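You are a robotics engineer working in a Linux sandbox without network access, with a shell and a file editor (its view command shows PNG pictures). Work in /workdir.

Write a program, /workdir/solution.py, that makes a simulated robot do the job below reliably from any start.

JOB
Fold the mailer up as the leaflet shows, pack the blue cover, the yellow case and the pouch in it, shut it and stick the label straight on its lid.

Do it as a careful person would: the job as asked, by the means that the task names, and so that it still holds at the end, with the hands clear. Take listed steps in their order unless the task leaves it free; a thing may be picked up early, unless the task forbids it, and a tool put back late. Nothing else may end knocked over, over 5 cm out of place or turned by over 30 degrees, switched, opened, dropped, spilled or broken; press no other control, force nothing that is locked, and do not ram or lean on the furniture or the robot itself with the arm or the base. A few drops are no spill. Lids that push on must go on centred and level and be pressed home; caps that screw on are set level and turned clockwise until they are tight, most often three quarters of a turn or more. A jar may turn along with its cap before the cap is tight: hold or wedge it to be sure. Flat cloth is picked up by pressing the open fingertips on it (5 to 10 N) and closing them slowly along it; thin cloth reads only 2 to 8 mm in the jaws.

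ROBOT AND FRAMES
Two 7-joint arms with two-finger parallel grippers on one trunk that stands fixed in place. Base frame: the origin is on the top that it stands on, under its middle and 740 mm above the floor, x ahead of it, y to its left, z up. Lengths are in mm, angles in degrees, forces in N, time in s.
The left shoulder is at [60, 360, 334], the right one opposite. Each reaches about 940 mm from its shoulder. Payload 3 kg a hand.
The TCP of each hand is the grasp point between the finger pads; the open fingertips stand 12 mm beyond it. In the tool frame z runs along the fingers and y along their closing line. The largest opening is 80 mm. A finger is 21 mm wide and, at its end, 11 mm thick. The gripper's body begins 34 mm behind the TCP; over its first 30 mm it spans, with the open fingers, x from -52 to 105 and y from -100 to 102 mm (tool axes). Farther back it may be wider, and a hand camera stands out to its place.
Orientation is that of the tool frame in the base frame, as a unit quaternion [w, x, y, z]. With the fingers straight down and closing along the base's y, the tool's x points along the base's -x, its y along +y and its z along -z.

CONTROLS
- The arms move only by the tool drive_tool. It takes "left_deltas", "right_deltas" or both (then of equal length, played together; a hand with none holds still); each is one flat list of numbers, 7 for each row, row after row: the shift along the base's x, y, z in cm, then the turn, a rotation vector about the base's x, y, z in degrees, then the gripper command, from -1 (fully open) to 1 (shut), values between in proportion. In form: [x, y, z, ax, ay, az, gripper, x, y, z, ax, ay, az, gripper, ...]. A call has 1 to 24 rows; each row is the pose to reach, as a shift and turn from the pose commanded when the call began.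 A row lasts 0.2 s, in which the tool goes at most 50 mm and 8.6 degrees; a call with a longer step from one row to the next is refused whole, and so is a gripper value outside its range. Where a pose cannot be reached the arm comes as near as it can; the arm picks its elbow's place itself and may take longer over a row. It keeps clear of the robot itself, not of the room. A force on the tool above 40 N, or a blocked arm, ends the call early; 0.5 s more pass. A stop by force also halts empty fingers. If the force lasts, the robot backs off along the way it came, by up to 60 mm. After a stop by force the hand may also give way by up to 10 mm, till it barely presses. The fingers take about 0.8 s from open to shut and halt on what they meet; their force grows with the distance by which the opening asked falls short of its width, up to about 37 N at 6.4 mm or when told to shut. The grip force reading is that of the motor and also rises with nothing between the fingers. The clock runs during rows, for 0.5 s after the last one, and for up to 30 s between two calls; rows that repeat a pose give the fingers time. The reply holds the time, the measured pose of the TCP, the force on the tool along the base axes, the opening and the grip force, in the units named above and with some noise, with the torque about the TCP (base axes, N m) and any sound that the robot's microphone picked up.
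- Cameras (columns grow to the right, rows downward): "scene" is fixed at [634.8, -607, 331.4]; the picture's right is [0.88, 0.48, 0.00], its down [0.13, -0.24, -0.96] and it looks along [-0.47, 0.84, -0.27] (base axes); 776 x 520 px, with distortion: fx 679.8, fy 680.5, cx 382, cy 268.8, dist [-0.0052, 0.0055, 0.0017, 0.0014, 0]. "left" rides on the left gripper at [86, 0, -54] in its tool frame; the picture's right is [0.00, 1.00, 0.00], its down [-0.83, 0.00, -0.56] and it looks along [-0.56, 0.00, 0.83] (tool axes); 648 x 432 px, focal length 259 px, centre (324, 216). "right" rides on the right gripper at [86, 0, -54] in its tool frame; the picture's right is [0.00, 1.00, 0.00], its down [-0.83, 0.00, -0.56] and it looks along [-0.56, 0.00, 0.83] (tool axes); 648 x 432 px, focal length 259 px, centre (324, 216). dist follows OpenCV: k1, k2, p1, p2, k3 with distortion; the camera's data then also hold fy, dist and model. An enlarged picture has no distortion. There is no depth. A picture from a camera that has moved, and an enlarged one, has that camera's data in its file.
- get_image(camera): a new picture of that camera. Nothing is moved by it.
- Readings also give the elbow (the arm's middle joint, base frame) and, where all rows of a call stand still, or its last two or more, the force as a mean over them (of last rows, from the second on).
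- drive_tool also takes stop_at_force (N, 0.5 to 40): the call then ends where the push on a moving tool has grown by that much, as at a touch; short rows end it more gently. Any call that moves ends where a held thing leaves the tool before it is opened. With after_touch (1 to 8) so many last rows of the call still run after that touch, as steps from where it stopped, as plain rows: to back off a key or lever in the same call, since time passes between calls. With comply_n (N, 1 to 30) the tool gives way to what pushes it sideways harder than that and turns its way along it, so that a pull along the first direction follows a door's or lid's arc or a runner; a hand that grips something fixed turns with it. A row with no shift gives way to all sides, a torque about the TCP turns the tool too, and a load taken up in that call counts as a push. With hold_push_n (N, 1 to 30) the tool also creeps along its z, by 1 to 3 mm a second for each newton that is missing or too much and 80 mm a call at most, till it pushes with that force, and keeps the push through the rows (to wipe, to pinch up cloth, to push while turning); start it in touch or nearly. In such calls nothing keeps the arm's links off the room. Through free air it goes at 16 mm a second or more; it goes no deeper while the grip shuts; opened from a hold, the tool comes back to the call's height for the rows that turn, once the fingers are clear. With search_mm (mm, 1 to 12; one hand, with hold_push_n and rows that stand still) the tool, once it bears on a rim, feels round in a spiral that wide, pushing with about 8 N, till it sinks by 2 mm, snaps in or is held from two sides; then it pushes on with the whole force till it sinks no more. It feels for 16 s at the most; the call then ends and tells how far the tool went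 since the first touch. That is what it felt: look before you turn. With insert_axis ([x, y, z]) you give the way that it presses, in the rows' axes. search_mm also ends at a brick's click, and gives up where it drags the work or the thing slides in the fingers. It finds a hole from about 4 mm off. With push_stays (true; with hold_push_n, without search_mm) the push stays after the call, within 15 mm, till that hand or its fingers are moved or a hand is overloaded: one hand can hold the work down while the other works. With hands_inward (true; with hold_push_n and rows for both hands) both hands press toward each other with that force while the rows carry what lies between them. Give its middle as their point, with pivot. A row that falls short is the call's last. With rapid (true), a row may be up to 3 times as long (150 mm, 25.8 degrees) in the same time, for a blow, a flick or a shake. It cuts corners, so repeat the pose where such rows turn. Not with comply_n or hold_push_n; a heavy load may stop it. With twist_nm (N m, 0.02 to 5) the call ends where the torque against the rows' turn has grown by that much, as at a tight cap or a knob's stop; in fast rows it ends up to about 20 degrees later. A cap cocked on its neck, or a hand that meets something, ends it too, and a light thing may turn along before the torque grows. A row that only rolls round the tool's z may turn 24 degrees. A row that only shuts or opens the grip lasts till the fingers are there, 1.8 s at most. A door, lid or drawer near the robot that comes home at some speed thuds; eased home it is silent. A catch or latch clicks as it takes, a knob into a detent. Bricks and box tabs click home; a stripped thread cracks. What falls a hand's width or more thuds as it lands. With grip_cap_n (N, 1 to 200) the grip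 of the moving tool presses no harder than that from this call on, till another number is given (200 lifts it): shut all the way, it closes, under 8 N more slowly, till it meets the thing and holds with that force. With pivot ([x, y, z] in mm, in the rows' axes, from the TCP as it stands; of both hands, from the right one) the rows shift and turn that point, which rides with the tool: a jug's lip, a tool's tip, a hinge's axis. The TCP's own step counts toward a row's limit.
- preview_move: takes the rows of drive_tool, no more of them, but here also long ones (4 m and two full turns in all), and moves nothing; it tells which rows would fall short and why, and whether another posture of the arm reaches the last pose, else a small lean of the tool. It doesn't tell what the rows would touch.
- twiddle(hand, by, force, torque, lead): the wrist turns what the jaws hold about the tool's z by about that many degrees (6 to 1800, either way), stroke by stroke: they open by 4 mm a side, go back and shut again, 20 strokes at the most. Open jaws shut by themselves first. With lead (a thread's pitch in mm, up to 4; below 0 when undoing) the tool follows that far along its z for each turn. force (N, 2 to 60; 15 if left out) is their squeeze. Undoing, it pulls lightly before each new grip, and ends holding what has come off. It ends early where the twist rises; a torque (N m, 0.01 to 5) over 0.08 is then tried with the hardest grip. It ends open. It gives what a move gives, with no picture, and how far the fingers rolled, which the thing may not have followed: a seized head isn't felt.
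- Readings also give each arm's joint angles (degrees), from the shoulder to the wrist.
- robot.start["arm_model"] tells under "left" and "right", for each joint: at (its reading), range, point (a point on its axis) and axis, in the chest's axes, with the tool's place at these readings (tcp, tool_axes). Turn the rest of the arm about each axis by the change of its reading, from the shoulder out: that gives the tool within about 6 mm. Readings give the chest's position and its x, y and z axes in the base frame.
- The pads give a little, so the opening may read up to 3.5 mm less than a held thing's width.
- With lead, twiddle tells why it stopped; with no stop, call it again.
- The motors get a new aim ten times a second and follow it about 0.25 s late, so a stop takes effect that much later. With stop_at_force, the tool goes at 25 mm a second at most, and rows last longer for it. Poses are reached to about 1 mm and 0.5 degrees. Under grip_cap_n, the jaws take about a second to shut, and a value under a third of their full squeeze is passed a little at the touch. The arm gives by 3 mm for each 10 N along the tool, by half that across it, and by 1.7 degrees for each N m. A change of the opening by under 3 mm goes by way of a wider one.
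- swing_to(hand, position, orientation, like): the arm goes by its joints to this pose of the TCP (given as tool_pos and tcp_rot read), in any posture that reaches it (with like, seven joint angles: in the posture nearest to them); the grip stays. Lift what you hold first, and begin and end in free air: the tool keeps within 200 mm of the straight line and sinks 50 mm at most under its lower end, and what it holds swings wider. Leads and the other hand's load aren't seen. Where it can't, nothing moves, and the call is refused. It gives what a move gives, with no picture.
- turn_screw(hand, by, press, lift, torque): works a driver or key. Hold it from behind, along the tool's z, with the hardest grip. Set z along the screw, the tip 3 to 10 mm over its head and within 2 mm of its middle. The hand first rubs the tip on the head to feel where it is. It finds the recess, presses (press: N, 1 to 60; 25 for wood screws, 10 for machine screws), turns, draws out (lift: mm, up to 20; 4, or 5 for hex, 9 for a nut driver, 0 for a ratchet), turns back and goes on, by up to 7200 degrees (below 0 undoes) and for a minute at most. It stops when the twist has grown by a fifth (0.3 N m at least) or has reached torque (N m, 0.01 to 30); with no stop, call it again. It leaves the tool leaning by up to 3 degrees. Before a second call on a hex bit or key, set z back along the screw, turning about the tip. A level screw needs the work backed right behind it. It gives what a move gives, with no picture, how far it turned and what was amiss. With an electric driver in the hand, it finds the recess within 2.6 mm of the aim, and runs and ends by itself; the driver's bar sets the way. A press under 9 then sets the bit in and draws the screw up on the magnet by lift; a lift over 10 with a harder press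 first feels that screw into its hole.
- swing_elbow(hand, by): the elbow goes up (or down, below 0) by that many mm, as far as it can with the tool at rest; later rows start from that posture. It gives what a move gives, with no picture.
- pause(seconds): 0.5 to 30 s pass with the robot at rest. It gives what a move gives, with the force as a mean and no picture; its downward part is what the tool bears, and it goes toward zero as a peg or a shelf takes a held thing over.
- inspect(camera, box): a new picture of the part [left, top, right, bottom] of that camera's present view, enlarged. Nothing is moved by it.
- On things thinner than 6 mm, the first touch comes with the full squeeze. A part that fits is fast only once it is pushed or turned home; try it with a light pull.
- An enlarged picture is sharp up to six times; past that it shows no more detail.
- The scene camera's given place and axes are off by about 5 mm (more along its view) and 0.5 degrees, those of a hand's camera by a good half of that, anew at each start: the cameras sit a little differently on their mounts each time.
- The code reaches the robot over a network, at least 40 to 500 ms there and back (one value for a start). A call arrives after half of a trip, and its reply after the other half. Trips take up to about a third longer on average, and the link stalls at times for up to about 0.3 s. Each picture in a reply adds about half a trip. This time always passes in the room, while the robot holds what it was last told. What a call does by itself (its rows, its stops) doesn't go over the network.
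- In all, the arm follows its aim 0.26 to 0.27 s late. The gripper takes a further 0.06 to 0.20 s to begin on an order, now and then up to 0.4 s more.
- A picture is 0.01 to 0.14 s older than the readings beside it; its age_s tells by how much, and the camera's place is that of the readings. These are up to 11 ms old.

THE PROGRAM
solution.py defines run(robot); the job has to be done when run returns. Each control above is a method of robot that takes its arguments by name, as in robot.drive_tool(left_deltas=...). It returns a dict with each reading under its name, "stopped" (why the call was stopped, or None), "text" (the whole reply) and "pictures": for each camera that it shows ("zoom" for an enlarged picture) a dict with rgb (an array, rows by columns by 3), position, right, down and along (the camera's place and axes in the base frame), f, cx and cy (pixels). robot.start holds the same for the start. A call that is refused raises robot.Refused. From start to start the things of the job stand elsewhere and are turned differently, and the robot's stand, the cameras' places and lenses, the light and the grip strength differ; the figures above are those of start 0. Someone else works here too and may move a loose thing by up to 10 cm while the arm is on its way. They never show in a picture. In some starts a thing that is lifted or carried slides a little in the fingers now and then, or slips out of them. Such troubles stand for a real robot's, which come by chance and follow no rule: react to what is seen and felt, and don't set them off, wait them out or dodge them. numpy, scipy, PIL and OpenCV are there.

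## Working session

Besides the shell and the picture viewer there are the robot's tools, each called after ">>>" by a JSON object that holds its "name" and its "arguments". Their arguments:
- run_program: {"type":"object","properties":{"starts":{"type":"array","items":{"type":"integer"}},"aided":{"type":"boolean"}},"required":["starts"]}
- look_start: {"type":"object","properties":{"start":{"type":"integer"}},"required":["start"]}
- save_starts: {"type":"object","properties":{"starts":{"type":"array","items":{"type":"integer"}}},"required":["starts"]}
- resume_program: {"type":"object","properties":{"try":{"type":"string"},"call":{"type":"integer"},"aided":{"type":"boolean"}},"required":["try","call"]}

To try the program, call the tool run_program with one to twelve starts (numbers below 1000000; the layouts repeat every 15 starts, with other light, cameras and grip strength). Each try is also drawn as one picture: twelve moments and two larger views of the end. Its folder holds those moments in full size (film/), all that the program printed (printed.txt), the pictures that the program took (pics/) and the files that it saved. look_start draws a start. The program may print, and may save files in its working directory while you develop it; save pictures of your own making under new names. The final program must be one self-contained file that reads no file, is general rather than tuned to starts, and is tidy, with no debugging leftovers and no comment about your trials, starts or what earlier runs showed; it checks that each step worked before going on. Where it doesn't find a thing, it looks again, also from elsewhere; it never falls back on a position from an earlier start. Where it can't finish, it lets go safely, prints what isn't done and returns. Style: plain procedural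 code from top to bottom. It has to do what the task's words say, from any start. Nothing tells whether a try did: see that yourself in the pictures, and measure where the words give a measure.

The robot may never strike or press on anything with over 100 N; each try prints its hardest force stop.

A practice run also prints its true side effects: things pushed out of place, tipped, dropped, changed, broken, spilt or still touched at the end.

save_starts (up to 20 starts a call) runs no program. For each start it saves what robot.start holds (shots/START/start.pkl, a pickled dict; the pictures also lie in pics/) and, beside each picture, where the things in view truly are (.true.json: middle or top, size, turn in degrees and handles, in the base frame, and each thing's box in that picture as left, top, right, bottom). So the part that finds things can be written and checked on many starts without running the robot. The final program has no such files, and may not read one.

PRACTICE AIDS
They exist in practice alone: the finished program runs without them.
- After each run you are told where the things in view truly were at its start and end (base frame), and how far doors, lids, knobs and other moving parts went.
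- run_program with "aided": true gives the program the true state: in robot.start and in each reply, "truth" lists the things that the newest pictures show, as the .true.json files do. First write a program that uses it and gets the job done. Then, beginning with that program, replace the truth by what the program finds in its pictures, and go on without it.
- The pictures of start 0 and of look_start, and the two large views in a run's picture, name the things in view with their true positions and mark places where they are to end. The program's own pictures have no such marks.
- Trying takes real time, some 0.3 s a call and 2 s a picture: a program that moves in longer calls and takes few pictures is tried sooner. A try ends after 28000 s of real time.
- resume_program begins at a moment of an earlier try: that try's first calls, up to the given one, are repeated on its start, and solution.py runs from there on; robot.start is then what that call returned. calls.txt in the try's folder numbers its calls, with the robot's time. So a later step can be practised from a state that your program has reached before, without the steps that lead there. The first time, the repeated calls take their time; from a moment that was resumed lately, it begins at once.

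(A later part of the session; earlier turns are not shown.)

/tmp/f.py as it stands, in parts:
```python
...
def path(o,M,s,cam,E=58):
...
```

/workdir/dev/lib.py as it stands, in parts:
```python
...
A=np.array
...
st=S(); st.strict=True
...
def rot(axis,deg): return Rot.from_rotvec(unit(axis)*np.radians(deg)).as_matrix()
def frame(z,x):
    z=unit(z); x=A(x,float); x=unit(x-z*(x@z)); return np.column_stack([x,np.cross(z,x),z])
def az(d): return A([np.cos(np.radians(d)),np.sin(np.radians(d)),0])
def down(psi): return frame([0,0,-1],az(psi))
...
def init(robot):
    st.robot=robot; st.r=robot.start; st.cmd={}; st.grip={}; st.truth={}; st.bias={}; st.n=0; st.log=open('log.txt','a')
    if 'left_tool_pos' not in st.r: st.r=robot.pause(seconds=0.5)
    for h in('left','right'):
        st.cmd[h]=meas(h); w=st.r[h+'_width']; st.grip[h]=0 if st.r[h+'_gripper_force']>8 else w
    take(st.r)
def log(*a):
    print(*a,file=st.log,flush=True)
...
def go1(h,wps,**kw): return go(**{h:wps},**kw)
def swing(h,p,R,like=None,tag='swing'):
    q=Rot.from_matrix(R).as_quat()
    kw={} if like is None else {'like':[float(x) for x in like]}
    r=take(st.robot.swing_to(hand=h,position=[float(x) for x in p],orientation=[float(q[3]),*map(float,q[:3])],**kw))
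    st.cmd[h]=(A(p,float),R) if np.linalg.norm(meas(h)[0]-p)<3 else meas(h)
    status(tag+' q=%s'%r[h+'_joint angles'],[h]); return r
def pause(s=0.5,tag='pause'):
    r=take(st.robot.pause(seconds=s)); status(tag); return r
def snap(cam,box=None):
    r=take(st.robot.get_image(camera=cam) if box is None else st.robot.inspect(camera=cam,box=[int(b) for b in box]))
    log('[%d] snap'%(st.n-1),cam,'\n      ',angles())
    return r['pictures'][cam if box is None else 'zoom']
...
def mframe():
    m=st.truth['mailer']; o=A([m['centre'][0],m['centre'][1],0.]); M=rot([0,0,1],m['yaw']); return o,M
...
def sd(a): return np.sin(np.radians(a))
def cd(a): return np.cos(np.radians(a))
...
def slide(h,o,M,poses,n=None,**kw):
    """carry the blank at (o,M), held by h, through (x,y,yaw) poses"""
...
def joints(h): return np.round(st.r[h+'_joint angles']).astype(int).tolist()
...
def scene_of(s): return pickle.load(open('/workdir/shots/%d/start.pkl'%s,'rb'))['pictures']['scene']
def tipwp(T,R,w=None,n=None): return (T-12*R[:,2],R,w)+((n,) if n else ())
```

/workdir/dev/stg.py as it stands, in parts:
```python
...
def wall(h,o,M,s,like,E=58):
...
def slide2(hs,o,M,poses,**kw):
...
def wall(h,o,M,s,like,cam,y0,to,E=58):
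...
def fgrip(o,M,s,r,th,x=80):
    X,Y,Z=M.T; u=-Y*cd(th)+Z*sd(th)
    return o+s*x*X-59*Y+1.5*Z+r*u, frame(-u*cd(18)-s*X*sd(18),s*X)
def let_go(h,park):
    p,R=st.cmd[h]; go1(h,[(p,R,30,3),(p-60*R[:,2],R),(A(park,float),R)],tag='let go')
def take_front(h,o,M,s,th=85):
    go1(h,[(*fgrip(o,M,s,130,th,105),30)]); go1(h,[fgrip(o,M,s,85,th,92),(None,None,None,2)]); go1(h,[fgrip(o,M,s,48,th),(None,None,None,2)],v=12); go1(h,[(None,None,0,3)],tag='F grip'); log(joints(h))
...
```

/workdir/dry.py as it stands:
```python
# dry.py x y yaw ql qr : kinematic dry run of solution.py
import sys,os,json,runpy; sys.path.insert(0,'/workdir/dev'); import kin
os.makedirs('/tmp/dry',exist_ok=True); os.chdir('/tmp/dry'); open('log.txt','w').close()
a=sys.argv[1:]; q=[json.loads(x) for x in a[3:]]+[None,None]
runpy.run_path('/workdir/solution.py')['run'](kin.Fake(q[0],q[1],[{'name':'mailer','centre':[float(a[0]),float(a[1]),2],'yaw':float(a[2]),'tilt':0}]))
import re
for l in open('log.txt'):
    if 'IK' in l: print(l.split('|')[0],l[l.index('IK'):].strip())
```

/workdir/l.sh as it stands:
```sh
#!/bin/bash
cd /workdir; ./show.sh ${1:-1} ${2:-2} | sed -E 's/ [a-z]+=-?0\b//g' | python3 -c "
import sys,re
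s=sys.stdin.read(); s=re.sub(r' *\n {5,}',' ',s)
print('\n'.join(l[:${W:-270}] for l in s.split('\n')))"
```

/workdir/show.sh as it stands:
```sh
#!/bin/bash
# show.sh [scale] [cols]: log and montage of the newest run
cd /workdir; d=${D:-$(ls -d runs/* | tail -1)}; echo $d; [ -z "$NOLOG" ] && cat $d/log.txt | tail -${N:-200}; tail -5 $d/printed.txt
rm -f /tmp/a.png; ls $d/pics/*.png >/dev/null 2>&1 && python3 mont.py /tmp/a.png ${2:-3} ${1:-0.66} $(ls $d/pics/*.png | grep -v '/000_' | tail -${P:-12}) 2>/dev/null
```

>>> {"name": "resume_program", "arguments": {"try": "042_start11", "call": 96, "aided": true}}

```text
start 11: the program ran to its end; ended at 286 s after 19 calls; force stops 0; side effects: order box front is still touched; order box right side is still touched; order box right roll is still touched; order box right inner is still touched; picture: runs/043_start11/film.png
truly, at the start (base frame, mm): mailer middle [254.0, 264.0, 2.0], turned 91.0 degrees; blue cover middle [135.0, -120.0, 14.0], turned 88.0 degrees; mailer inside top [250.0, 263.0, 3.0], turned 91.0 degrees; yellow case middle [212.0, -122.0, 14.0], turned 88.0 degrees; pouch middle [285.0, -124.0, 14.0], turned 88.0 degrees; label middle [233.0, 601.0, 75.0], turned 101.0 degrees; mailer right front ear middle [341.0, 397.0, 2.0], turned to -0.0 degrees (shut 90.0, open 0.0); mailer right inner wall middle [250.0, 473.0, 2.0], turned to 0.0 degrees (shut 90.0, open 0.0); mailer right wall top middle [251.0, 438.0, 2.0], turned to 0.0 degrees (shut 90.0, open 0.0); mailer right outer wall middle [251.0, 403.0, 2.0], turned to -0.0 degrees (shut 90.0, open 0.0); mailer front wall middle [345.0, 265.0, 2.0], turned to -0.0 degrees (shut 90.0, open 0.0); label feeder middle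 [196.0, 594.0, 38.0], turned 101.0 degrees; mailer left front ear middle [346.0, 134.0, 2.0], turned to -0.0 degrees (shut 90.0, open 0.0); mailer right back ear middle [162.0, 393.0, 2.0], turned to 0.0 degrees (shut 90.0, open 0.0)
truly, at the end (base frame, mm): mailer middle [266.0, 159.0, 2.0], turned 57.0 degrees; blue cover middle [156.0, -86.0, 14.0], turned 84.0 degrees; yellow case middle [232.0, -94.0, 14.0], turned 84.0 degrees; pouch middle [305.0, -101.0, 14.0], turned 84.0 degrees; label middle [233.0, 601.0, 75.0], turned 101.0 degrees; mailer right front ear middle [353.0, 228.0, 34.0], turned to 89.5 degrees (shut 90.0, open 0.0); mailer right outer wall middle [325.0, 250.0, 33.0], turned to 89.7 degrees (shut 90.0, open 0.0); mailer right inner wall middle [321.0, 245.0, 35.0], turned to 99.9 degrees (shut 90.0, open 0.0); mailer left front ear middle [239.0, 51.0, 34.0], turned to 89.5 degrees (shut 90.0, open 0.0); mailer left inner wall middle [211.0, 74.0, 35.0], turned to 98.8 degrees (shut 90.0, open 0.0); mailer right back ear middle [293.0, 267.0, 34.0], turned to 89.5 degrees (shut 90.0, open 0.0); mailer left wall top middle [209.0, 71.0, 65.0], turned to 80.5 degrees (shut 90.0, open 0.0); mailer left outer wall middle [207.0, 68.0, 33.0], turned to 89.6 degrees (shut 90.0, open 0.0); mailer front wall middle [318.0, 125.0, 33.0], turned to 84.6 degrees (shut 90.0, open 0.0); mailer left back ear middle [179.0, 90.0, 34.0], turned to 89.5 degrees (shut 90.0, open 0.0); mailer back wall middle [214.0, 193.0, 33.0], turned to 84.2 degrees (shut 90.0, open 0.0)
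truly, parts that move: mailer right front ear turns from 90 (shut) to 0 (open) degrees: -0 at the start, -0 to 147.8 on the way, 89.5 at the end; mailer right inner wall turns from 90 (shut) to 0 (open) degrees: 0 at the start, 0 to 133.1 on the way, 99.9 at the end; mailer right wall top turns from 90 (shut) to 0 (open) degrees: 0 at the start, 0 to 80.4 on the way, 80.4 at the end; mailer right outer wall turns from 90 (shut) to 0 (open) degrees: -0 at the start, -0 to 90.4 on the way, 89.7 at the end; mailer front wall turns from 90 (shut) to 0 (open) degrees: -0 at the start, -0 to 89.2 on the way, 84.6 at the end; mailer left front ear turns from 90 (shut) to 0 (open) degrees: -0 at the start, -0 to 89.5 on the way, 89.5 at the end; mailer right back ear turns from 90 (shut) to 0 (open) degrees: 0 at the start, -0.9 to 142 on the way, 89.5 at the end; mailer left wall top turns from 90 (shut) to 0 (open) degrees: 81 at the start, 80.5 to 81 on the way, 80.5 at the end
```

```bash
cd /workdir; W=400 ./l.sh 1 2 | sed -E 's/ (lbe|lfe|liw|llw|low|lwt)=[0-9]+//g; s/the commanded pose is now the measured one//' | grep -v -E 'ear \||pause|out \|'
```

```text
runs/043_start11
[1 t240]  | L [317.0, 363.0, 85.2] F[-1.0, -0.1, 0.2] w40.1 | R [311.3, 38.0, 50.4] F[1.1, 1.1, 1.1] w2.6 M[305, 140, 2] y55 t0 bw=84 fw=84 rbe=-1
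[3 t243]  | L [301.7, 338.8, 39.7] F[-0.2, 0.0, -0.4] w40.1 | R [311.1, 37.8, 50.2] F[0.5, -0.2, 7.4] w2.6 M[304, 140, 2] y55 t0 bw=84 fw=84 rbe=-1
[4 t246] sweep | L [317.7, 257.9, 45.5] F[2.3, 4.0, -0.3] w40.1 | R [310.2, 37.6, 50.5] F[-1.7, -1.8, 7.2] w2.6 M[302, 139, 2] y56 t0 bw=84 fw=84 rbe=116 rfe=87
[5 t249] squeeze | L [317.5, 258.3, 45.6] F[0.8, 5.2, -0.9] w13.4 | R [310.8, 36.1, 50.5] F[-0.8, -4.3, 8.2] w2.6 M[304, 138, 3] y55 t1 bw=84 fw=85 rbe=142 rfe=87
[10, 26, -25, 138, 45, 88, -1]
[8 t261] swing q=[22.5, 19.8, -30.0, 131.6, 37.9, 61.6, -70.5] | L [500.8, 357.7, 105.8] F[0.3, -0.3, -0.2] w40.4 M[305, 139, 2] y55 t0 bw=84 fw=84
[9 t263]  | L [500.0, 357.2, -24.2] F[-0.4, -0.3, 0.8] w41.9 | R [310.8, 37.7, 49.5] F[0.0, 1.1, 6.1] w2.6 M[304, 139, 2] y55 t0 bw=84 fw=84
[10 t264]  | L [489.4, 341.5, -22.7] F[5.1, 10.0, -0.3] w40.7 | R [309.7, 35.7, 49.6] F[-4.4, -7.1, 5.8] w2.6 M[303, 137, 2] y55 t0 bw=84 fw=84 row=1
[11 t269] w85 | L [404.6, 222.2, 96.4] F[-0.3, -0.4, 1.8] w42.2 | R [311.4, 38.1, 49.5] F[-0.8, -0.9, 1.4] w2.6 M[305, 139, 2] y55 t0 fw=84 rbe=87 rfe=87 riw=39 row=75 rwt=22
[12 t270] w85 | L [399.5, 212.3, 92.8] F[-1.3, 0.6, 2.0] w42.2 | R [311.6, 38.0, 49.5] F[-1.0, -0.3, 4.6] w2.6 M[305, 139, 2] y55 t0 fw=84 rbe=88 rfe=88 riw=40 row=81 rwt=22
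[13 t273] down | L [385.7, 192.3, 40.6] F[0.5, 0.3, 0.9] w42.6 | R [311.5, 37.9, 49.5] F[-2.3, -2.0, 9.8] w2.6 M[305, 139, 2] y55 t0 fw=84 rbe=89 rfe=89 riw=119 row=89 rwt=22
[56, 16, -20, 158, 37, 9, -35]
[14 t275] close | L [389.6, 200.2, 40.6] F[-1.8, -2.5, -0.3] w25.7 | R [311.9, 38.6, 49.6] F[0.6, 1.2, 7.2] w2.6 M[305, 140, 2] y55 t0 fw=84 rbe=90 rfe=90 riw=133 row=90 rwt=22
[15 t277] slide | L [348.0, 224.6, 41.1] F[-2.4, -2.8, 1.7] w25.8 | R [277.4, 58.2, 49.4] F[2.2, 1.2, 5.5] w2.6 M[267, 159, 2] y57 t0 fw=84 rbe=90 rfe=90 riw=133 row=90 rwt=24
[16 t280] press15 | L [347.8, 224.5, 35.8] F[-2.5, -1.0, 12.9] w25.3 | R [276.6, 58.1, 49.4] F[2.8, 1.6, 4.9] w2.6 M[266, 159, 2] y57 t0 fw=84 rbe=90 rfe=90 riw=130 row=90 rwt=30
[17 t283] close9 | L [350.5, 229.2, 34.7] F[-1.1, -1.2, 3.9] w9.4 | R [276.3, 57.9, 49.3] F[0.4, -0.1, 3.3] w2.6 STOP:stopped in row 8 (left hand): the held thing left the tool;  M[266, 159, 2] y57 t0 fw=85 rbe=90 rfe=90 riw=121 row=90 rwt=58
[18 t286] press28 | L [350.9, 229.3, 30.5] F[-1.4, 0.5, 25.7] w9.5 | R [276.3, 57.9, 49.3] F[0.7, -0.2, 0.0] w2.6 heard:click, click M[266, 159, 2] y57 t0 fw=85 rbe=90 rfe=90 riw=100 row=90 rwt=80
[19] snap scene M[266, 159, 2] y57 t0 bw=84 fw=85 rbe=90 rfe=90 riw=100 row=90
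```

```bash
cd /workdir
cat >> dev/stg.py <<'E'
def wing(h,o,M,s,like,ph=19):
    X,Y,Z=M.T; out=s*X; u=sd(ph)*Y+cd(ph)*Z; m=cd(ph)*Y-sd(ph)*Z
    H=o+98*out+65.6*Y+64.7*Z+48*u; R=frame(-out*cd(4)-u*sd(4),u)
    def W(a,lead,w=40,up=0,n=None): return tipwp(H+a*out+(lead+29.2)*m+up*Z,R,w,n)
    go1(h,[(None,None,40,1)]); swing(h,*W(100,20,up=40)[:2],like=like)
    go1(h,[W(75,20),W(40,20),W(40,20,n=2)],v=20,tag='wing')
    go1(h,[W(40,-12),W(35,-28)],v=8,tag='sweep1'); go1(h,[W(22,-40),W(0,-38),W(-20,-35)],v=8,tag='sweep2')
    go1(h,[W(-20,-35,12,n=4)],tag='squeeze'); pause(6)
    go1(h,[W(-20,-35,40,n=3),W(20,-35),W(75,-35,up=30)],v=15,tag='out'); log(joints(h))
def up_from_wall(h):
    p,R=st.cmd[h]; go1(h,[(p+4*Z,R,30,4),(p+70*Z,R),(p+90*Z+A([70,0,0]),R)],tag='up')
E
cat > solution.py <<'E'
import sys; sys.path.insert(0,'/workdir/dev')
from stg import *
def run(robot):
    init(robot); st.scene=scene_of(11); st.grip['right']=0; st.grip['left']=9
    o,M=mframe()
    up_from_wall('left')
    o,M=slide('right',o,M,[(310,140,48)])
    wing('left',o,M,1,[9,38,-25,128,67,88,10]); snap('scene')
E
python3 dry.py 266 159 57 "[56,16,-20,158,37,9,-35]" "[40,24,19,151,16,-12,-14]"; tail -2 runs/043_start11/calls.txt
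```

```text
[1 t0] up  IKl: err0 margin12 q[70, 4, -46, 151, 7, 27, -17]
[2 t0] slide  IKr: err0 margin20 q[39, 24, 18, 152, 22, -13, -13]
[3 t0]   IKl: err0 margin23 q[68, 4, -44, 151, 6, 27, -17]
[4 t0] swing q=[-4.0, 33.0, -19.0, 126.0, 31.0, 111.0, -17.0]  IK: err0 margin48
[5 t0] wing  IKl: err0 margin40 q[-3, 34, -15, 134, 35, 101, -19]
[6 t0] sweep1  IKl: err0 margin40 q[-2, 33, -12, 132, 39, 103, -14]
[7 t0] sweep2  IKl: err0 margin34 q[1, 29, -9, 140, 43, 98, -14]
[8 t0] squeeze  IKl: err0 margin34 q[1, 29, -9, 140, 43, 98, -14]
[10 t0] out  IKl: err0 margin34 q[-5, 31, -12, 127, 36, 108, -11]
114 286.2 s drive_tool
115 286.2 s get_image
```

>>> {"name": "resume_program", "arguments": {"try": "043_start11", "call": 115, "aided": true}}

```text
start 11: the program ran to its end; ended at 312 s after 12 calls; force stops 1, the hardest at 42 N; side effects: order box front is still touched; picture: runs/044_start11/film.png
truly, at the start (base frame, mm): mailer middle [254.0, 264.0, 2.0], turned 91.0 degrees; blue cover middle [135.0, -120.0, 14.0], turned 88.0 degrees; mailer inside top [250.0, 263.0, 3.0], turned 91.0 degrees; yellow case middle [212.0, -122.0, 14.0], turned 88.0 degrees; pouch middle [285.0, -124.0, 14.0], turned 88.0 degrees; label middle [233.0, 601.0, 75.0], turned 101.0 degrees; mailer right front ear middle [341.0, 397.0, 2.0], turned to -0.0 degrees (shut 90.0, open 0.0); mailer right inner wall middle [250.0, 473.0, 2.0], turned to 0.0 degrees (shut 90.0, open 0.0); mailer right wall top middle [251.0, 438.0, 2.0], turned to 0.0 degrees (shut 90.0, open 0.0); mailer right outer wall middle [251.0, 403.0, 2.0], turned to -0.0 degrees (shut 90.0, open 0.0); mailer front wall middle [345.0, 265.0, 2.0], turned to -0.0 degrees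 (shut 90.0, open 0.0); label feeder middle [196.0, 594.0, 38.0], turned 101.0 degrees; mailer left front ear middle [346.0, 134.0, 2.0], turned to -0.0 degrees (shut 90.0, open 0.0); mailer right back ear middle [162.0, 393.0, 2.0], turned to 0.0 degrees (shut 90.0, open 0.0)
truly, at the end (base frame, mm): mailer middle [311.0, 140.0, 3.0], turned 48.0 degrees; blue cover middle [156.0, -86.0, 14.0], turned 84.0 degrees; mailer inside top [308.0, 143.0, 5.0], turned 48.0 degrees; yellow case middle [232.0, -94.0, 14.0], turned 84.0 degrees; pouch middle [305.0, -101.0, 14.0], turned 84.0 degrees; label middle [233.0, 601.0, 75.0], turned 101.0 degrees; mailer left front ear middle [269.0, 38.0, 38.0], turned to 89.9 degrees (shut 90.0, open 0.0); mailer left inner wall middle [244.0, 65.0, 37.0], turned to 101.9 degrees (shut 90.0, open 0.0); mailer left wall top middle [241.0, 63.0, 67.0], turned to 77.3 degrees (shut 90.0, open 0.0); mailer left outer wall middle [239.0, 60.0, 35.0], turned to 89.7 degrees (shut 90.0, open 0.0); mailer front wall middle [358.0, 99.0, 36.0], turned to 83.0 degrees (shut 90.0, open 0.0); mailer right lid wing middle [329.0, 253.0, 127.0], turned to 92.3 degrees (shut 90.0, open 0.0); mailer left back ear middle [215.0, 85.0, 34.0], turned to 89.5 degrees (shut 90.0, open 0.0); mailer right inner wall middle [392.0, 234.0, 77.0], turned to 37.3 degrees (shut 90.0, open 0.0); mailer right wall top middle [409.0, 252.0, 54.0], turned to 54.0 degrees (shut 90.0, open 0.0); mailer right back ear middle [357.0, 244.0, 34.0], turned to 83.8 degrees (shut 90.0, open 0.0)
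truly, parts that move: mailer right front ear turns from 90 (shut) to 0 (open) degrees: -0 at the start, -0 to 89.5 on the way, 87 at the end; mailer right inner wall turns from 90 (shut) to 0 (open) degrees: 0 at the start, 0 to 70.3 on the way, 37.3 at the end; mailer right wall top turns from 90 (shut) to 0 (open) degrees: 0 at the start, 0 to 93.2 on the way, 54 at the end; mailer right outer wall turns from 90 (shut) to 0 (open) degrees: -0 at the start, -0 to 89.2 on the way, 50.1 at the end; mailer front wall turns from 90 (shut) to 0 (open) degrees: -0 at the start, -0 to 87.6 on the way, 83 at the end; mailer left front ear turns from 90 (shut) to 0 (open) degrees: -0 at the start, -0 to 89.9 on the way, 89.9 at the end; mailer right back ear turns from 90 (shut) to 0 (open) degrees: 0 at the start, -0.9 to 141.9 on the way, 83.8 at the end; mailer left inner wall turns from 90 (shut) to 0 (open) degrees: 98.4 at the start, 98.4 to 101.9 on the way, 101.9 at the end
```

```bash
cd /workdir; cat > m.sh <<'E'
#!/bin/bash
cd /workdir; W=400 ./l.sh $1 $2 | sed -E 's/ (lbe|lfe|liw|low|lwt|rbe|rfe|riw|row|rwt)=[0-9]+//g; s/the commanded pose is now the measured one//; s/stopped in //' | cut -c1-${C:-260}
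E
chmod +x m.sh; ./m.sh 1 2
```

```text
runs/044_start11
[1 t288] up | L [426.7, 226.8, 137.8] F[1.6, 0.0, -0.6] w30.0 | R [278.1, 60.0, 53.2] F[-0.6, -0.3, -0.1] w2.6 M[266, 160, 4] y58 t1 bw=85 fw=83
[2 t290] slide | L [426.2, 226.5, 137.7] F[0.0, 0.3, -0.3] w30.0 | R [305.5, 39.6, 52.9] F[-0.2, -0.9, -0.3] w2.6 M[309, 141, 4] y49 t1 fw=83
[3 t291]  | L [426.2, 226.5, 137.7] F[0.3, -0.0, 0.1] w40.0 | R [305.6, 39.7, 52.9] F[-0.1, -0.2, -0.2] w2.6 M[310, 141, 4] y49 t1 fw=83
[4 t293] swing q=[2.6, 34.9, -25.8, 125.7, 33.2, 112.5, -19.8] | L [355.1, 381.5, 134.9] F[-0.4, -0.4, -0.3] w40.0 M[310, 141, 4] y49 t1 bw=85 fw=83 rlw=1
[5 t295] wing | L [314.1, 338.1, 94.9] F[0.0, -0.1, 0.0] w40.0 | R [305.6, 39.8, 52.9] F[-0.0, -0.3, -0.4] w2.6 M[310, 141, 4] y49 t1 fw=83 rlw=1
[6 t297] sweep1 | L [346.2, 305.3, 110.6] F[1.4, 5.1, 0.3] w39.6 | R [305.6, 38.2, 51.7] F[-0.5, -5.3, -1.4] w2.6 M[310, 139, 7] y48 t3 fw=88 rlw=15
[7 t300] sweep2 | L [314.0, 257.9, 112.3] F[0.7, 0.8, -0.4] w40.0 | R [305.9, 40.2, 53.0] F[-1.2, -1.5, -0.9] w2.6 M[309, 142, 4] y49 t1 fw=83 l=-18 rlw=118
[8 t301] squeeze | L [313.1, 258.3, 113.6] F[-0.4, -0.2, 1.0] w15.2 | R [306.7, 39.1, 53.0] F[-0.2, -0.9, 0.2] w2.6 STOP:row 2 (left hand): the held thing left the tool;  M[312, 141, 5] y48 t1 fw=84 l=-11 rlw=150
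[9 t302] squeeze | L [313.4, 258.9, 113.0] F[-0.9, 2.2, -0.9] w11.0 | R [306.6, 39.0, 53.0] F[-0.3, -1.5, -0.6] w2.6 M[312, 140, 4] y48 t1 fw=83 l=-12 rlw=158
[10 t309] pause | L [313.7, 258.6, 112.8] F[0.6, 1.8, -0.0] w11.3 | R [306.4, 38.8, 52.7] F[-0.6, -1.8, -0.6] w2.6 M[311, 140, 4] y49 t1 fw=83 l=-14 rlw=156
[11 t312] out | L [377.3, 326.3, 142.9] F[1.1, 0.1, 0.4] w40.5 | R [306.6, 39.1, 52.7] F[0.9, 0.1, -0.6] w2.6 M[312, 140, 3] y48 t1 fw=83 rlw=92
[5, 33, -22, 126, 39, 111, -14]
[12] snap scene M[311, 140, 3] y48 t1 fw=83 rlw=92
```

```bash
cd /workdir; sed -n '100,120p' runs/044_start11/calls.txt; cat runs/044_start11/printed.txt | head; ls runs/044_start11/film
```

```text
100 246.5 s drive_tool
101 248.8 s drive_tool
102 255.3 s pause
103 258.7 s drive_tool
104 261.9 s swing_to
105 263.8 s drive_tool
106 265.0 s drive_tool
107 270.4 s drive_tool
108 271.2 s drive_tool
109 273.5 s drive_tool
110 275.3 s drive_tool
111 276.9 s drive_tool
112 279.8 s drive_tool
113 282.9 s drive_tool
114 286.0 s drive_tool
115 286.1 s get_image
116 288.3 s drive_tool
117 289.7 s drive_tool
118 290.7 s drive_tool
119 293.3 s swing_to
120 295.3 s drive_tool
00_237s.png
01_255s.png
02_255s.png
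03_270s.png
04_286s.png
05_286s.png
06_286s.png
07_286s.png
08_303s.png
09_312s.png
10_312s.png
11_312s.png
```

View /workdir/runs/044_start11/film.png

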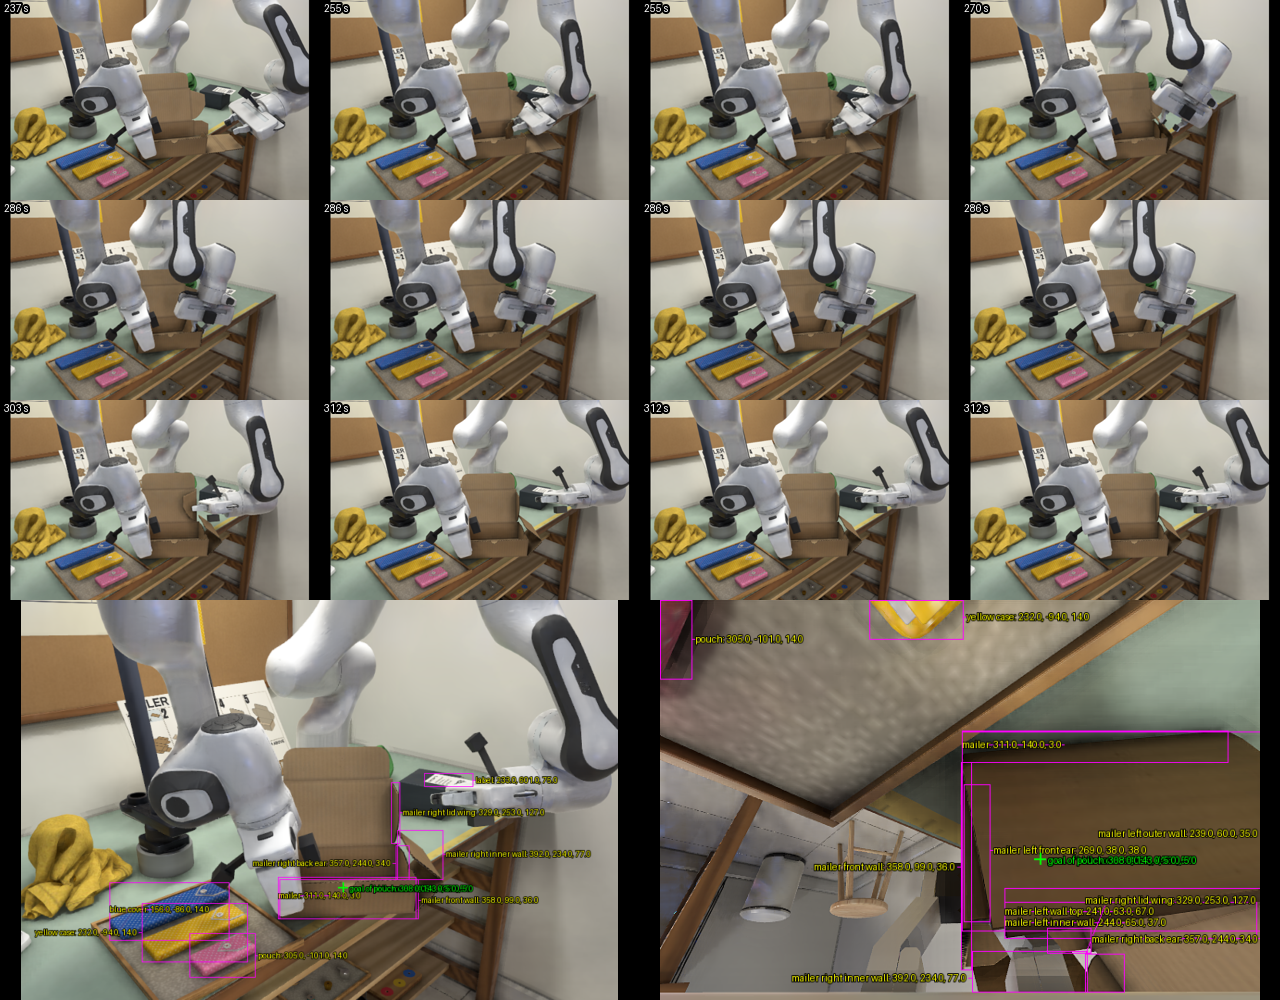

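```bash
cd /workdir; python3 -c "
from PIL import Image
a=Image.open('runs/044_start11/film/03_270s.png'); print(a.size)
b=Image.open('runs/044_start11/film/04_286s.png')
W,H=a.size
box=(int(W*.4),int(H*.3),int(W*.85),int(H*.85))
a=a.crop(box); b=b.crop(box); s=2
c=Image.new('RGB',(a.width*2*s,a.height*s)); c.paste(a.resize((a.width*s,a.height*s),Image.LANCZOS),(0,0)); c.paste(b.resize((a.width*s,a.height*s),Image.LANCZOS),(a.width*s,0)); c.save('/tmp/a.png')"
```

```text
(640, 400)
```

View /tmp/a.png

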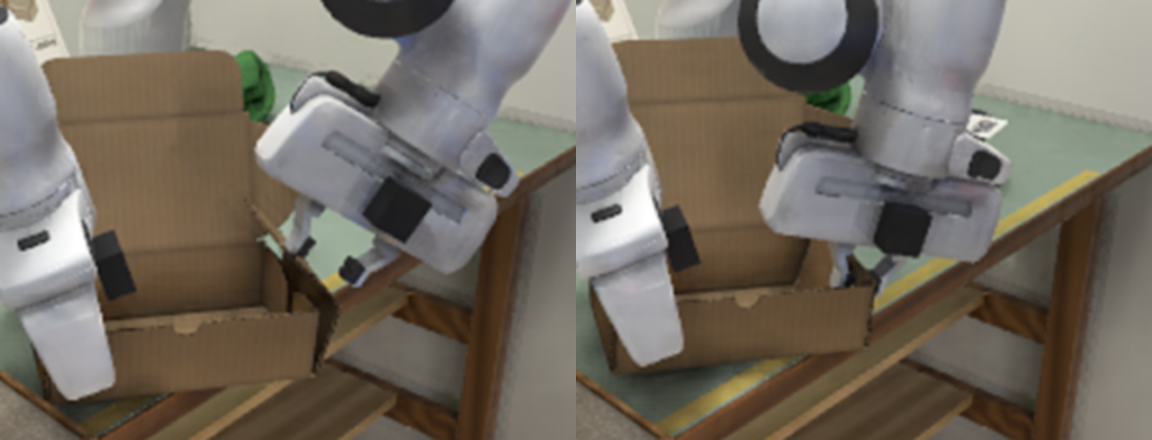

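```bash
cd /workdir
cat >> dev/stg.py <<'E'
def wall(h,o,M,s,like,cam,y0,to):
    X,Y,Z=M.T; out=s*X; H=o+108*out+1.5*Z+y0*Y; L=62 if abs(y0)<8 else 65
    def d(a): return out*cd(a)+Z*sd(a)
    def pose(lead,E): return tipwp(lead+34.2*d(E-90),frame(-d(E),cam*Y),50)
    def lift(w1):
        c=np.interp(w1,[0,10,30,60,85],[0,8,20,38,54]); E=np.interp(w1,[20,70],[55,44])
        Q=H+63.5*d(w1)+6.5*d(w1+c/2)+np.interp(w1,[10,60],[L+1,56])*d(w1+c)-1.5*d(w1+c+90)
        return pose(Q-20*d(max(w1+c,E)),E)
    def back(z,E,w,n=None): return tipwp(H+2.5*out+z*Z-w/2*d(E-90),frame(-d(E),cam*Y),w,n)
    swing(h,*pose(H+150*out+110*Z,55)[:2],like=like)
    go1(h,[pose(H+152*out-20*Z,55)],v=20); go1(h,[lift(0)],v=10)
    go1(h,[lift(a) for a in range(5,86,5)],v=14,tag='w85')
    go1(h,[back(45,55,50)],v=6,w=4,tag='over')
    go1(h,[back(40,72,50),back(34,84,50),back(27,90,42,3)],v=6,w=4,tag='down'); log(joints(h))
    go1(h,[back(27,90,x,n=2) for x in(36,30,25)],tag='close')
    o,M=slide2(['left','right'],o,M,[to]); X,Y,Z=M.T; out=s*X
    p,R=st.cmd[h]
    go1(h,[(p,R,None,10)],hold_push_n=15,tag='press15')
    p,R=st.cmd[h]; p=p+out*(105-(p-o)@out)
    go1(h,[(p,R,9,8)],hold_push_n=15,tag='close9')
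    for k in range(3):
        r=go1(h,[(None,None,9,12)],hold_push_n=28,tag='press28')
        if 'heard' in r: break
    return o,M
E
cat > solution.py <<'E'
import sys; sys.path.insert(0,'/workdir/dev')
from stg import *
def run(robot):
    init(robot); st.scene=scene_of(11); st.grip['right']=0; st.grip['left']=40
    o,M=mframe()
    o,M=wall('left',o,M,1,[25,17,-34,136,37,61,-73],1,-35,(265,160,58))
    up_from_wall('left')
    o,M=slide('right',o,M,[(310,140,48)])
    wing('left',o,M,1,[9,38,-25,128,67,88,10]); snap('scene')
E
python3 dry.py 305 140 55 "[10,26,-25,138,45,88,-1]" "[40,24,19,151,16,-12,-14]" | head -9
```

```text
[1 t0] swing q=[20.0, 22.0, -29.0, 130.0, 39.0, 65.0, -72.0]  IK: err0 margin44
[2 t0]   IKl: err0 margin45 q[12, 41, -19, 123, 49, 56, -81]
[3 t0]   IKl: err0 margin47 q[13, 38, -16, 127, 49, 53, -80]
[4 t0] w85  IKl: err0 margin30 q[18, 16, -10, 144, 52, 59, -71]
[5 t0] over  IKl: err0 margin24 q[24, 12, -8, 150, 53, 45, -66]
[6 t0] down  IKl: err0 margin16 q[53, 15, -17, 158, 34, 8, -33]
[7 t0] close  IKl: err0 margin16 q[56, 16, -21, 158, 39, 9, -38]
[8 t0] slide  IKl: err0 margin10 q[59, 13, -20, 164, 52, 6, -44] IKr: err0 margin21 q[46, 24, 20, 151, 22, -12, -17]
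[9 t0] press15  IKl: err0 margin10 q[67, 14, -27, 163, 58, 8, -49]
```

>>> {"name": "resume_program", "arguments": {"try": "043_start11", "call": 103, "aided": true}}

```text
start 11: the program ran to its end; ended at 318 s after 24 calls; force stops 0; side effects: order box front is still touched; picture: runs/045_start11/film.png
truly, at the start (base frame, mm): mailer middle [254.0, 264.0, 2.0], turned 91.0 degrees; blue cover middle [135.0, -120.0, 14.0], turned 88.0 degrees; mailer inside top [250.0, 263.0, 3.0], turned 91.0 degrees; yellow case middle [212.0, -122.0, 14.0], turned 88.0 degrees; pouch middle [285.0, -124.0, 14.0], turned 88.0 degrees; label middle [233.0, 601.0, 75.0], turned 101.0 degrees; mailer right front ear middle [341.0, 397.0, 2.0], turned to -0.0 degrees (shut 90.0, open 0.0); mailer right inner wall middle [250.0, 473.0, 2.0], turned to 0.0 degrees (shut 90.0, open 0.0); mailer right wall top middle [251.0, 438.0, 2.0], turned to 0.0 degrees (shut 90.0, open 0.0); mailer right outer wall middle [251.0, 403.0, 2.0], turned to -0.0 degrees (shut 90.0, open 0.0); mailer front wall middle [345.0, 265.0, 2.0], turned to -0.0 degrees (shut 90.0, open 0.0); label feeder middle [196.0, 594.0, 38.0], turned 101.0 degrees; mailer left front ear middle [346.0, 134.0, 2.0], turned to -0.0 degrees (shut 90.0, open 0.0); mailer right back ear middle [162.0, 393.0, 2.0], turned to 0.0 degrees (shut 90.0, open 0.0)
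truly, at the end (base frame, mm): mailer middle [310.0, 140.0, 2.0], turned 48.0 degrees; blue cover middle [157.0, -85.0, 14.0], turned 84.0 degrees; mailer inside top [307.0, 143.0, 3.0], turned 48.0 degrees; yellow case middle [233.0, -92.0, 14.0], turned 85.0 degrees; pouch middle [306.0, -99.0, 14.0], turned 85.0 degrees; label middle [233.0, 601.0, 75.0], turned 101.0 degrees; mailer left front ear middle [266.0, 38.0, 35.0], turned to 89.5 degrees (shut 90.0, open 0.0); mailer left inner wall middle [242.0, 65.0, 35.0], turned to 98.9 degrees (shut 90.0, open 0.0); mailer left wall top middle [239.0, 62.0, 66.0], turned to 80.4 degrees (shut 90.0, open 0.0); mailer left outer wall middle [237.0, 60.0, 34.0], turned to 89.6 degrees (shut 90.0, open 0.0); mailer front wall middle [356.0, 98.0, 33.0], turned to 84.2 degrees (shut 90.0, open 0.0); mailer right lid wing middle [328.0, 255.0, 127.0], turned to 88.8 degrees (shut 90.0, open 0.0); mailer left back ear middle [213.0, 86.0, 34.0], turned to 89.5 degrees (shut 90.0, open 0.0); mailer right wall top middle [381.0, 218.0, 65.0], turned to 89.4 degrees (shut 90.0, open 0.0); mailer right back ear middle [354.0, 242.0, 34.0], turned to 89.5 degrees (shut 90.0, open 0.0); mailer back wall middle [264.0, 182.0, 33.0], turned to 84.4 degrees (shut 90.0, open 0.0)
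truly, parts that move: mailer right front ear turns from 90 (shut) to 0 (open) degrees: -0 at the start, -0 to 89.8 on the way, 89.5 at the end; mailer right inner wall turns from 90 (shut) to 0 (open) degrees: 0 at the start, -2.1 to 98.7 on the way, 89.9 at the end; mailer right wall top turns from 90 (shut) to 0 (open) degrees: 0 at the start, -2.1 to 90.6 on the way, 89.4 at the end; mailer right outer wall turns from 90 (shut) to 0 (open) degrees: -0 at the start, -0 to 90.2 on the way, 89.5 at the end; mailer front wall turns from 90 (shut) to 0 (open) degrees: -0 at the start, -0 to 85.5 on the way, 84.2 at the end; mailer left front ear turns from 90 (shut) to 0 (open) degrees: -0 at the start, -0 to 89.5 on the way, 89.5 at the end; mailer right back ear turns from 90 (shut) to 0 (open) degrees: 0 at the start, -0.9 to 141.9 on the way, 89.5 at the end; mailer left inner wall turns from 90 (shut) to 0 (open) degrees: 98.4 at the start, 98.4 to 98.9 on the way, 98.9 at the end
```

```bash
cd /workdir; W=400 ./l.sh 1 2 | sed -E 's/ (lbe|lfe|liw|llw|low|lwt|rbe|rfe)=[0-9]+//g; s/the commanded pose is now the measured one//'
```

```text
runs/045_start11
[1 t262] swing q=[20.3, 21.7, -28.9, 129.8, 39.0, 64.7, -71.9] | L [500.5, 359.1, 101.3] F[1.6, 0.0, -0.7] w40.4 M[305, 139, 2] y55 t0 bw=84 fw=84
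[2 t264]  | L [501.9, 361.6, -27.7] F[0.2, -0.2, -0.2] w50.5 | R [310.9, 37.8, 49.6] F[-0.3, -2.9, 13.3] w2.6 M[304, 139, 2] y55 t0 bw=84 fw=84
[3 t265]  | L [487.7, 338.6, -25.2] F[2.8, 3.9, 0.7] w50.0 | R [310.0, 36.5, 49.7] F[-2.1, -4.0, 1.5] w2.6 M[304, 138, 2] y55 t0 bw=84 fw=84 riw=-2 rwt=-2
[4 t270] w85 | L [399.0, 214.1, 78.7] F[0.6, -0.4, 2.3] w50.6 | R [311.2, 37.8, 49.4] F[-2.1, -3.3, 9.3] w2.6 M[305, 139, 2] y55 t0 fw=84 riw=12 row=76 rwt=58
[5 t272] over | L [388.5, 198.4, 71.6] F[0.8, -0.6, 1.2] w50.6 | R [311.3, 37.9, 49.4] F[-0.5, -0.7, 1.7] w2.6 M[305, 139, 2] y55 t0 fw=84 riw=10 row=90 rwt=67
[6 t274] down | L [384.3, 192.4, 40.9] F[-0.7, -0.7, 1.7] w41.8 | R [311.5, 38.1, 49.4] F[0.2, 0.6, 0.4] w2.6 M[305, 139, 2] y55 t0 fw=84 riw=48 row=90 rwt=90
[55, 16, -19, 158, 38, 9, -36]
[7 t276] close | L [387.9, 198.8, 40.5] F[-0.8, -0.8, 1.4] w28.2 | R [310.7, 37.0, 49.4] F[0.0, 0.2, 0.0] w2.6 STOP:stopped in row 6 (left hand): the held thing left the tool;  M[304, 138, 2] y55 t0 fw=84 riw=65 row=90 rwt=90
[8 t278] slide | L [345.8, 223.3, 41.5] F[0.1, -2.2, 0.6] w27.8 | R [276.8, 57.8, 50.2] F[1.0, 1.5, -1.0] w2.6 M[265, 159, 2] y58 t0 fw=84 riw=66 row=89 rwt=90
[9 t281] press15 | L [345.4, 224.0, 31.3] F[-1.0, -0.3, 11.1] w25.2 | R [276.7, 57.8, 49.7] F[0.3, 0.1, -1.1] w2.6 M[265, 159, 2] y58 t0 fw=84 riw=71 row=89 rwt=91
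[10 t283] close9 | L [349.5, 230.6, 33.1] F[-1.2, -0.8, 2.0] w23.9 | R [277.1, 58.6, 49.7] F[0.2, 0.0, -1.0] w2.6 STOP:stopped in row 8 (left hand): the held thing left the tool;  heard:click, click M[265, 160, 2] y58 t0 fw=84 riw=99 row=90 rwt=80
[11 t286] press28 | L [349.9, 230.4, 30.7] F[-1.9, 0.4, 26.4] w9.0 | R [277.1, 58.6, 49.9] F[0.3, -0.3, -0.3] w2.6 M[265, 159, 2] y58 t0 fw=84 riw=92 row=90 rwt=88
[12 t289] press28 | L [350.0, 230.4, 30.7] F[-2.6, 0.3, 28.1] w9.9 | R [277.2, 58.6, 49.8] F[0.3, 0.3, -0.5] w2.6 M[265, 159, 2] y58 t0 fw=84 riw=91 row=90 rwt=89
[13 t292] press28 | L [350.1, 230.4, 30.7] F[-2.1, 0.1, 27.7] w9.9 | R [277.2, 58.6, 49.7] F[0.4, 0.1, -0.8] w2.6 M[265, 159, 2] y58 t0 fw=84 riw=91 row=90 rwt=89
[14 t295] up | L [416.7, 229.5, 110.0] F[1.4, 0.0, 0.8] w30.0 | R [277.1, 58.7, 50.0] F[0.0, 0.9, -0.3] w2.6 M[265, 159, 2] y58 t0 fw=84 riw=90 row=90 rwt=89
[15 t296] slide | L [416.6, 229.3, 109.8] F[0.1, -0.5, -0.3] w30.0 | R [303.7, 38.5, 50.2] F[-0.3, 0.1, -0.2] w2.6 M[310, 140, 2] y48 t0 fw=84 riw=90 row=90 rwt=89
[16 t297]  | L [416.6, 229.3, 109.7] F[-0.1, 0.1, 0.2] w39.7 | R [303.9, 38.3, 50.1] F[0.2, -0.0, -0.3] w2.6 M[310, 140, 2] y48 t0 fw=84 riw=90 row=90 rwt=89
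[17 t300] swing q=[3.6, 35.2, -26.8, 125.6, 33.4, 112.7, -20.0] | L [355.2, 381.7, 134.9] F[0.0, 0.6, -0.3] w39.7 M[310, 140, 2] y48 t0 bw=84 fw=84
[18 t302] wing | L [314.0, 336.6, 94.1] F[-0.0, 0.0, -0.4] w39.7 | R [303.8, 38.3, 50.1] F[-0.3, 0.1, -0.1] w2.6 M[310, 140, 2] y48 t0 fw=84 row=90 rwt=89
[19 t304] sweep1 | L [345.4, 304.4, 109.8] F[-1.3, 2.7, -0.6] w39.5 | R [304.1, 38.0, 50.3] F[1.0, -1.8, -0.1] w2.6 M[311, 140, 3] y47 t0 fw=84 rlw=33 row=90 rwt=89
[20 t306] sweep2 | L [314.8, 258.1, 113.1] F[1.2, 1.6, -0.5] w39.8 | R [303.6, 38.4, 50.4] F[-0.9, -2.9, 0.1] w2.6 M[308, 140, 2] y49 t0 fw=84 l=-12 rlw=122 rwt=89
[21 t308] squeeze | L [313.7, 259.3, 112.9] F[0.8, 2.6, 0.0] w12.6 | R [304.2, 37.9, 49.9] F[-0.6, -2.7, -0.4] w2.6 M[309, 139, 2] y48 t0 fw=84 l=-13 rlw=150 rwt=89
[22 t315] pause | L [313.8, 259.3, 112.9] F[1.0, 2.8, 0.0] w12.6 | R [304.2, 37.9, 49.9] F[-0.8, -2.9, -0.4] w2.6 M[309, 139, 2] y48 t0 fw=84 l=-13 rlw=150 rwt=89
[23 t318] out | L [377.0, 327.2, 143.8] F[0.4, 0.0, -0.3] w40.7 | R [304.0, 38.5, 50.2] F[0.7, -0.2, -1.2] w2.6 M[310, 140, 2] y48 t0 bw=84 fw=84 rlw=89 rwt=89
[5, 32, -22, 126, 39, 111, -14]
[24] snap scene M[310, 140, 2] y48 t0 bw=84 fw=84 rlw=89 rwt=89
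```

```bash
cd /workdir; cat >> dev/stg.py <<'E'
def pack(name,o,M,zrest,h='right'):
    X,Y,Z=M.T; t=st.truth[name]; c=A(t['centre'],float); ax=az(t['yaw'])
    ax=ax*np.sign(ax@X); R=frame(-Z,-ax); g=A([c[0],c[1],24.])
    go1(h,[(A([c[0],c[1],230]),R,70)]); go1(h,[(g+40*Z,R),(g+40*Z,R,None,2)]); go1(h,[(g,R),(g,R,None,2)],v=15); go1(h,[(g,R,0,4)],tag='grip '+name)
    go1(h,[(g+30*Z,R)],v=15); pause(1,'weigh')
    Rl=rot(X,15)@frame(-Z,-X); q=o-15*Y+max(45,zrest+8+10+7)*Z; up=-Rl[:,2]
    go1(h,[(g+110*Z,R),(q+90*up,Rl),(None,None,None,2)]); go1(h,[(q,Rl),(None,None,None,2)],v=15,tag='in')
    w=st.r[h+'_width']
    go1(h,[(q,Rl,w+7,4)],tag='release'); go1(h,[(q+90*up,Rl)],v=20,tag='out'); snap(h)
    log(name,M.T@(A(st.truth[name]['centre'])-o),st.truth[name]['yaw'],st.truth[name]['tilt'])
E
cat > solution.py <<'E'
import sys; sys.path.insert(0,'/workdir/dev')
from stg import *
def run(robot):
    init(robot); st.scene=scene_of(11); st.grip['right']=0; st.grip['left']=40
    o,M=mframe()
    let_go('right',[380,-150,250])
    p,R=fgrip(o,M,1,150,85,115); swing('left',p,R,like=[0,10,0,140,0,60,0])
    take_front('left',o,M,1)
    o,M=slide('left',o,M,[(320,200,80),(320,245,108)])
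    wing('right',o,M,-1,[-20,50,40,130,-60,70,-20]); snap('scene')
    go1('right',[(st.cmd['right'][0]+120*Z,None)])
    o,M=slide('left',o,M,[(285,190,92)])
    let_go('left',[400,450,250])
    swing('right',A([300,-100,230]),down(270),like=[30,20,10,130,0,60,0]); snap('scene')
    o,M=mframe()
    for n,z in(('blue cover',3),('yellow case',19),('pouch',35)): pack(n,o,M,z)
    snap('scene')
E
sed -i "s/'tilt':0}\]/'tilt':0}]+[{'name':n,'centre':[x,-100,14],'yaw':85,'tilt':0} for n,x in(('blue cover',140),('yellow case',220),('pouch',300))]/" dry.py
python3 dry.py 310 140 48 "[5,32,-22,126,39,111,-14]" "[40,24,19,151,16,-12,-14]" | head -32; grep -h '^\[[-0-9]*, ' runs/033_start11/log.txt; tail -1 runs/045_start11/calls.txt
```

```text
[1 t0] let go  IKr: err0 margin13 q[-8, -35, 42, 161, 53, 45, -62]
[2 t0] swing q=[4.0, 3.0, 17.0, 144.0, 20.0, 46.0, -125.0]  IK: err0 margin30
[3 t0]   IKl: err0 margin29 q[5, 5, 18, 145, 21, 42, -125]
[4 t0]   IKl: err0 margin27 q[4, 12, 20, 147, 21, 34, -125]
[5 t0]   IKl: err0 margin27 q[2, 18, 23, 147, 19, 27, -124]
[6 t0] F grip  IKl: err0 margin27 q[0, 19, 25, 147, 17, 27, -123]
[7 t0] slide  IKl: err0 margin9 q[-23, 8, 28, 165, 71, 16, -135]
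[8 t0]   IKr: err0 margin13 q[-9, -35, 42, 161, 53, 45, -62]
[9 t0] swing q=[-35.0, 43.0, 62.0, 154.0, 92.0, 49.0, -18.0]  IK: err0 margin20
[10 t0] wing  IKr: err0 margin22 q[-16, 49, 53, 145, 101, 50, -26]
[11 t0] sweep1  IKr: err0 margin29 q[-13, 46, 52, 141, 99, 51, -19]
[12 t0] sweep2  IKr: err0 margin34 q[-5, 48, 52, 135, 106, 49, -20]
[13 t0] squeeze  IKr: err0 margin39 q[-4, 47, 51, 135, 106, 50, -20]
[15 t0] out  IKr: err0 margin29 q[-20, 36, 53, 145, 96, 57, -12]
[17 t0]   IKr: err0 margin21 q[-39, -6, 76, 153, 109, 82, 10]
[18 t0] slide  IKl: err0 margin9 q[-14, 8, 32, 165, 66, 16, -134]
[19 t0] let go  IKl: err0 margin5 q[-32, -22, 11, 153, 22, 62, -122]
[20 t0] swing q=[32.0, -26.0, 17.0, 161.0, 11.0, 45.0, -51.0]  IK: err0 margin13
[22 t0]   IKr:BAD err0 margin1 q[48, -50, 31, 173, 28, 56, -33]
[23 t0]   IKr:BAD err42 margin0 q[16, -1, 61, 174, 11, 3, -20]
[24 t0]   IKr:BAD err0 margin2 q[50, 16, 4, 164, -85, 1, 54]
[25 t0] grip blue cover  IKr: err0 margin10 q[43, 16, 11, 164, -87, 3, 55]
[26 t0]   IKr:BAD err0 margin1 q[31, 6, 27, 173, -50, 3, 23]
[28 t0]   IKr:BAD err41 margin0 q[20, 22, 36, 129, 4, 31, 3]
[29 t0] in  IKr: err0 margin45 q[32, 34, 26, 127, 2, 21, 4]
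[30 t0] release  IKr: err0 margin47 q[34, 33, 25, 127, 4, 21, 3]
[31 t0] out  IKr: err0 margin45 q[29, 20, 28, 129, 10, 32, -2]
[33 t0]   IKr: err0 margin6 q[33, -40, 30, 168, 24, 51, -45]
[34 t0]   IKr:BAD err0 margin2 q[20, 4, 32, 171, -20, 6, -13]
[35 t0]   IKr: err0 margin5 q[36, 17, 7, 163, -66, 2, 23]
[36 t0] grip yellow case  IKr: err0 margin12 q[30, 17, 12, 162, -70, 4, 26]
[37 t0]   IKr: err0 margin6 q[13, 9, 33, 168, -45, 7, 6]
[28, 40, 5, 117, 91, 62, 25]
[27, 31, 9, 136, 100, 60, 10]
[24, 46, 36, 110, -43, 39, -113]
127 318.0 s get_image
```

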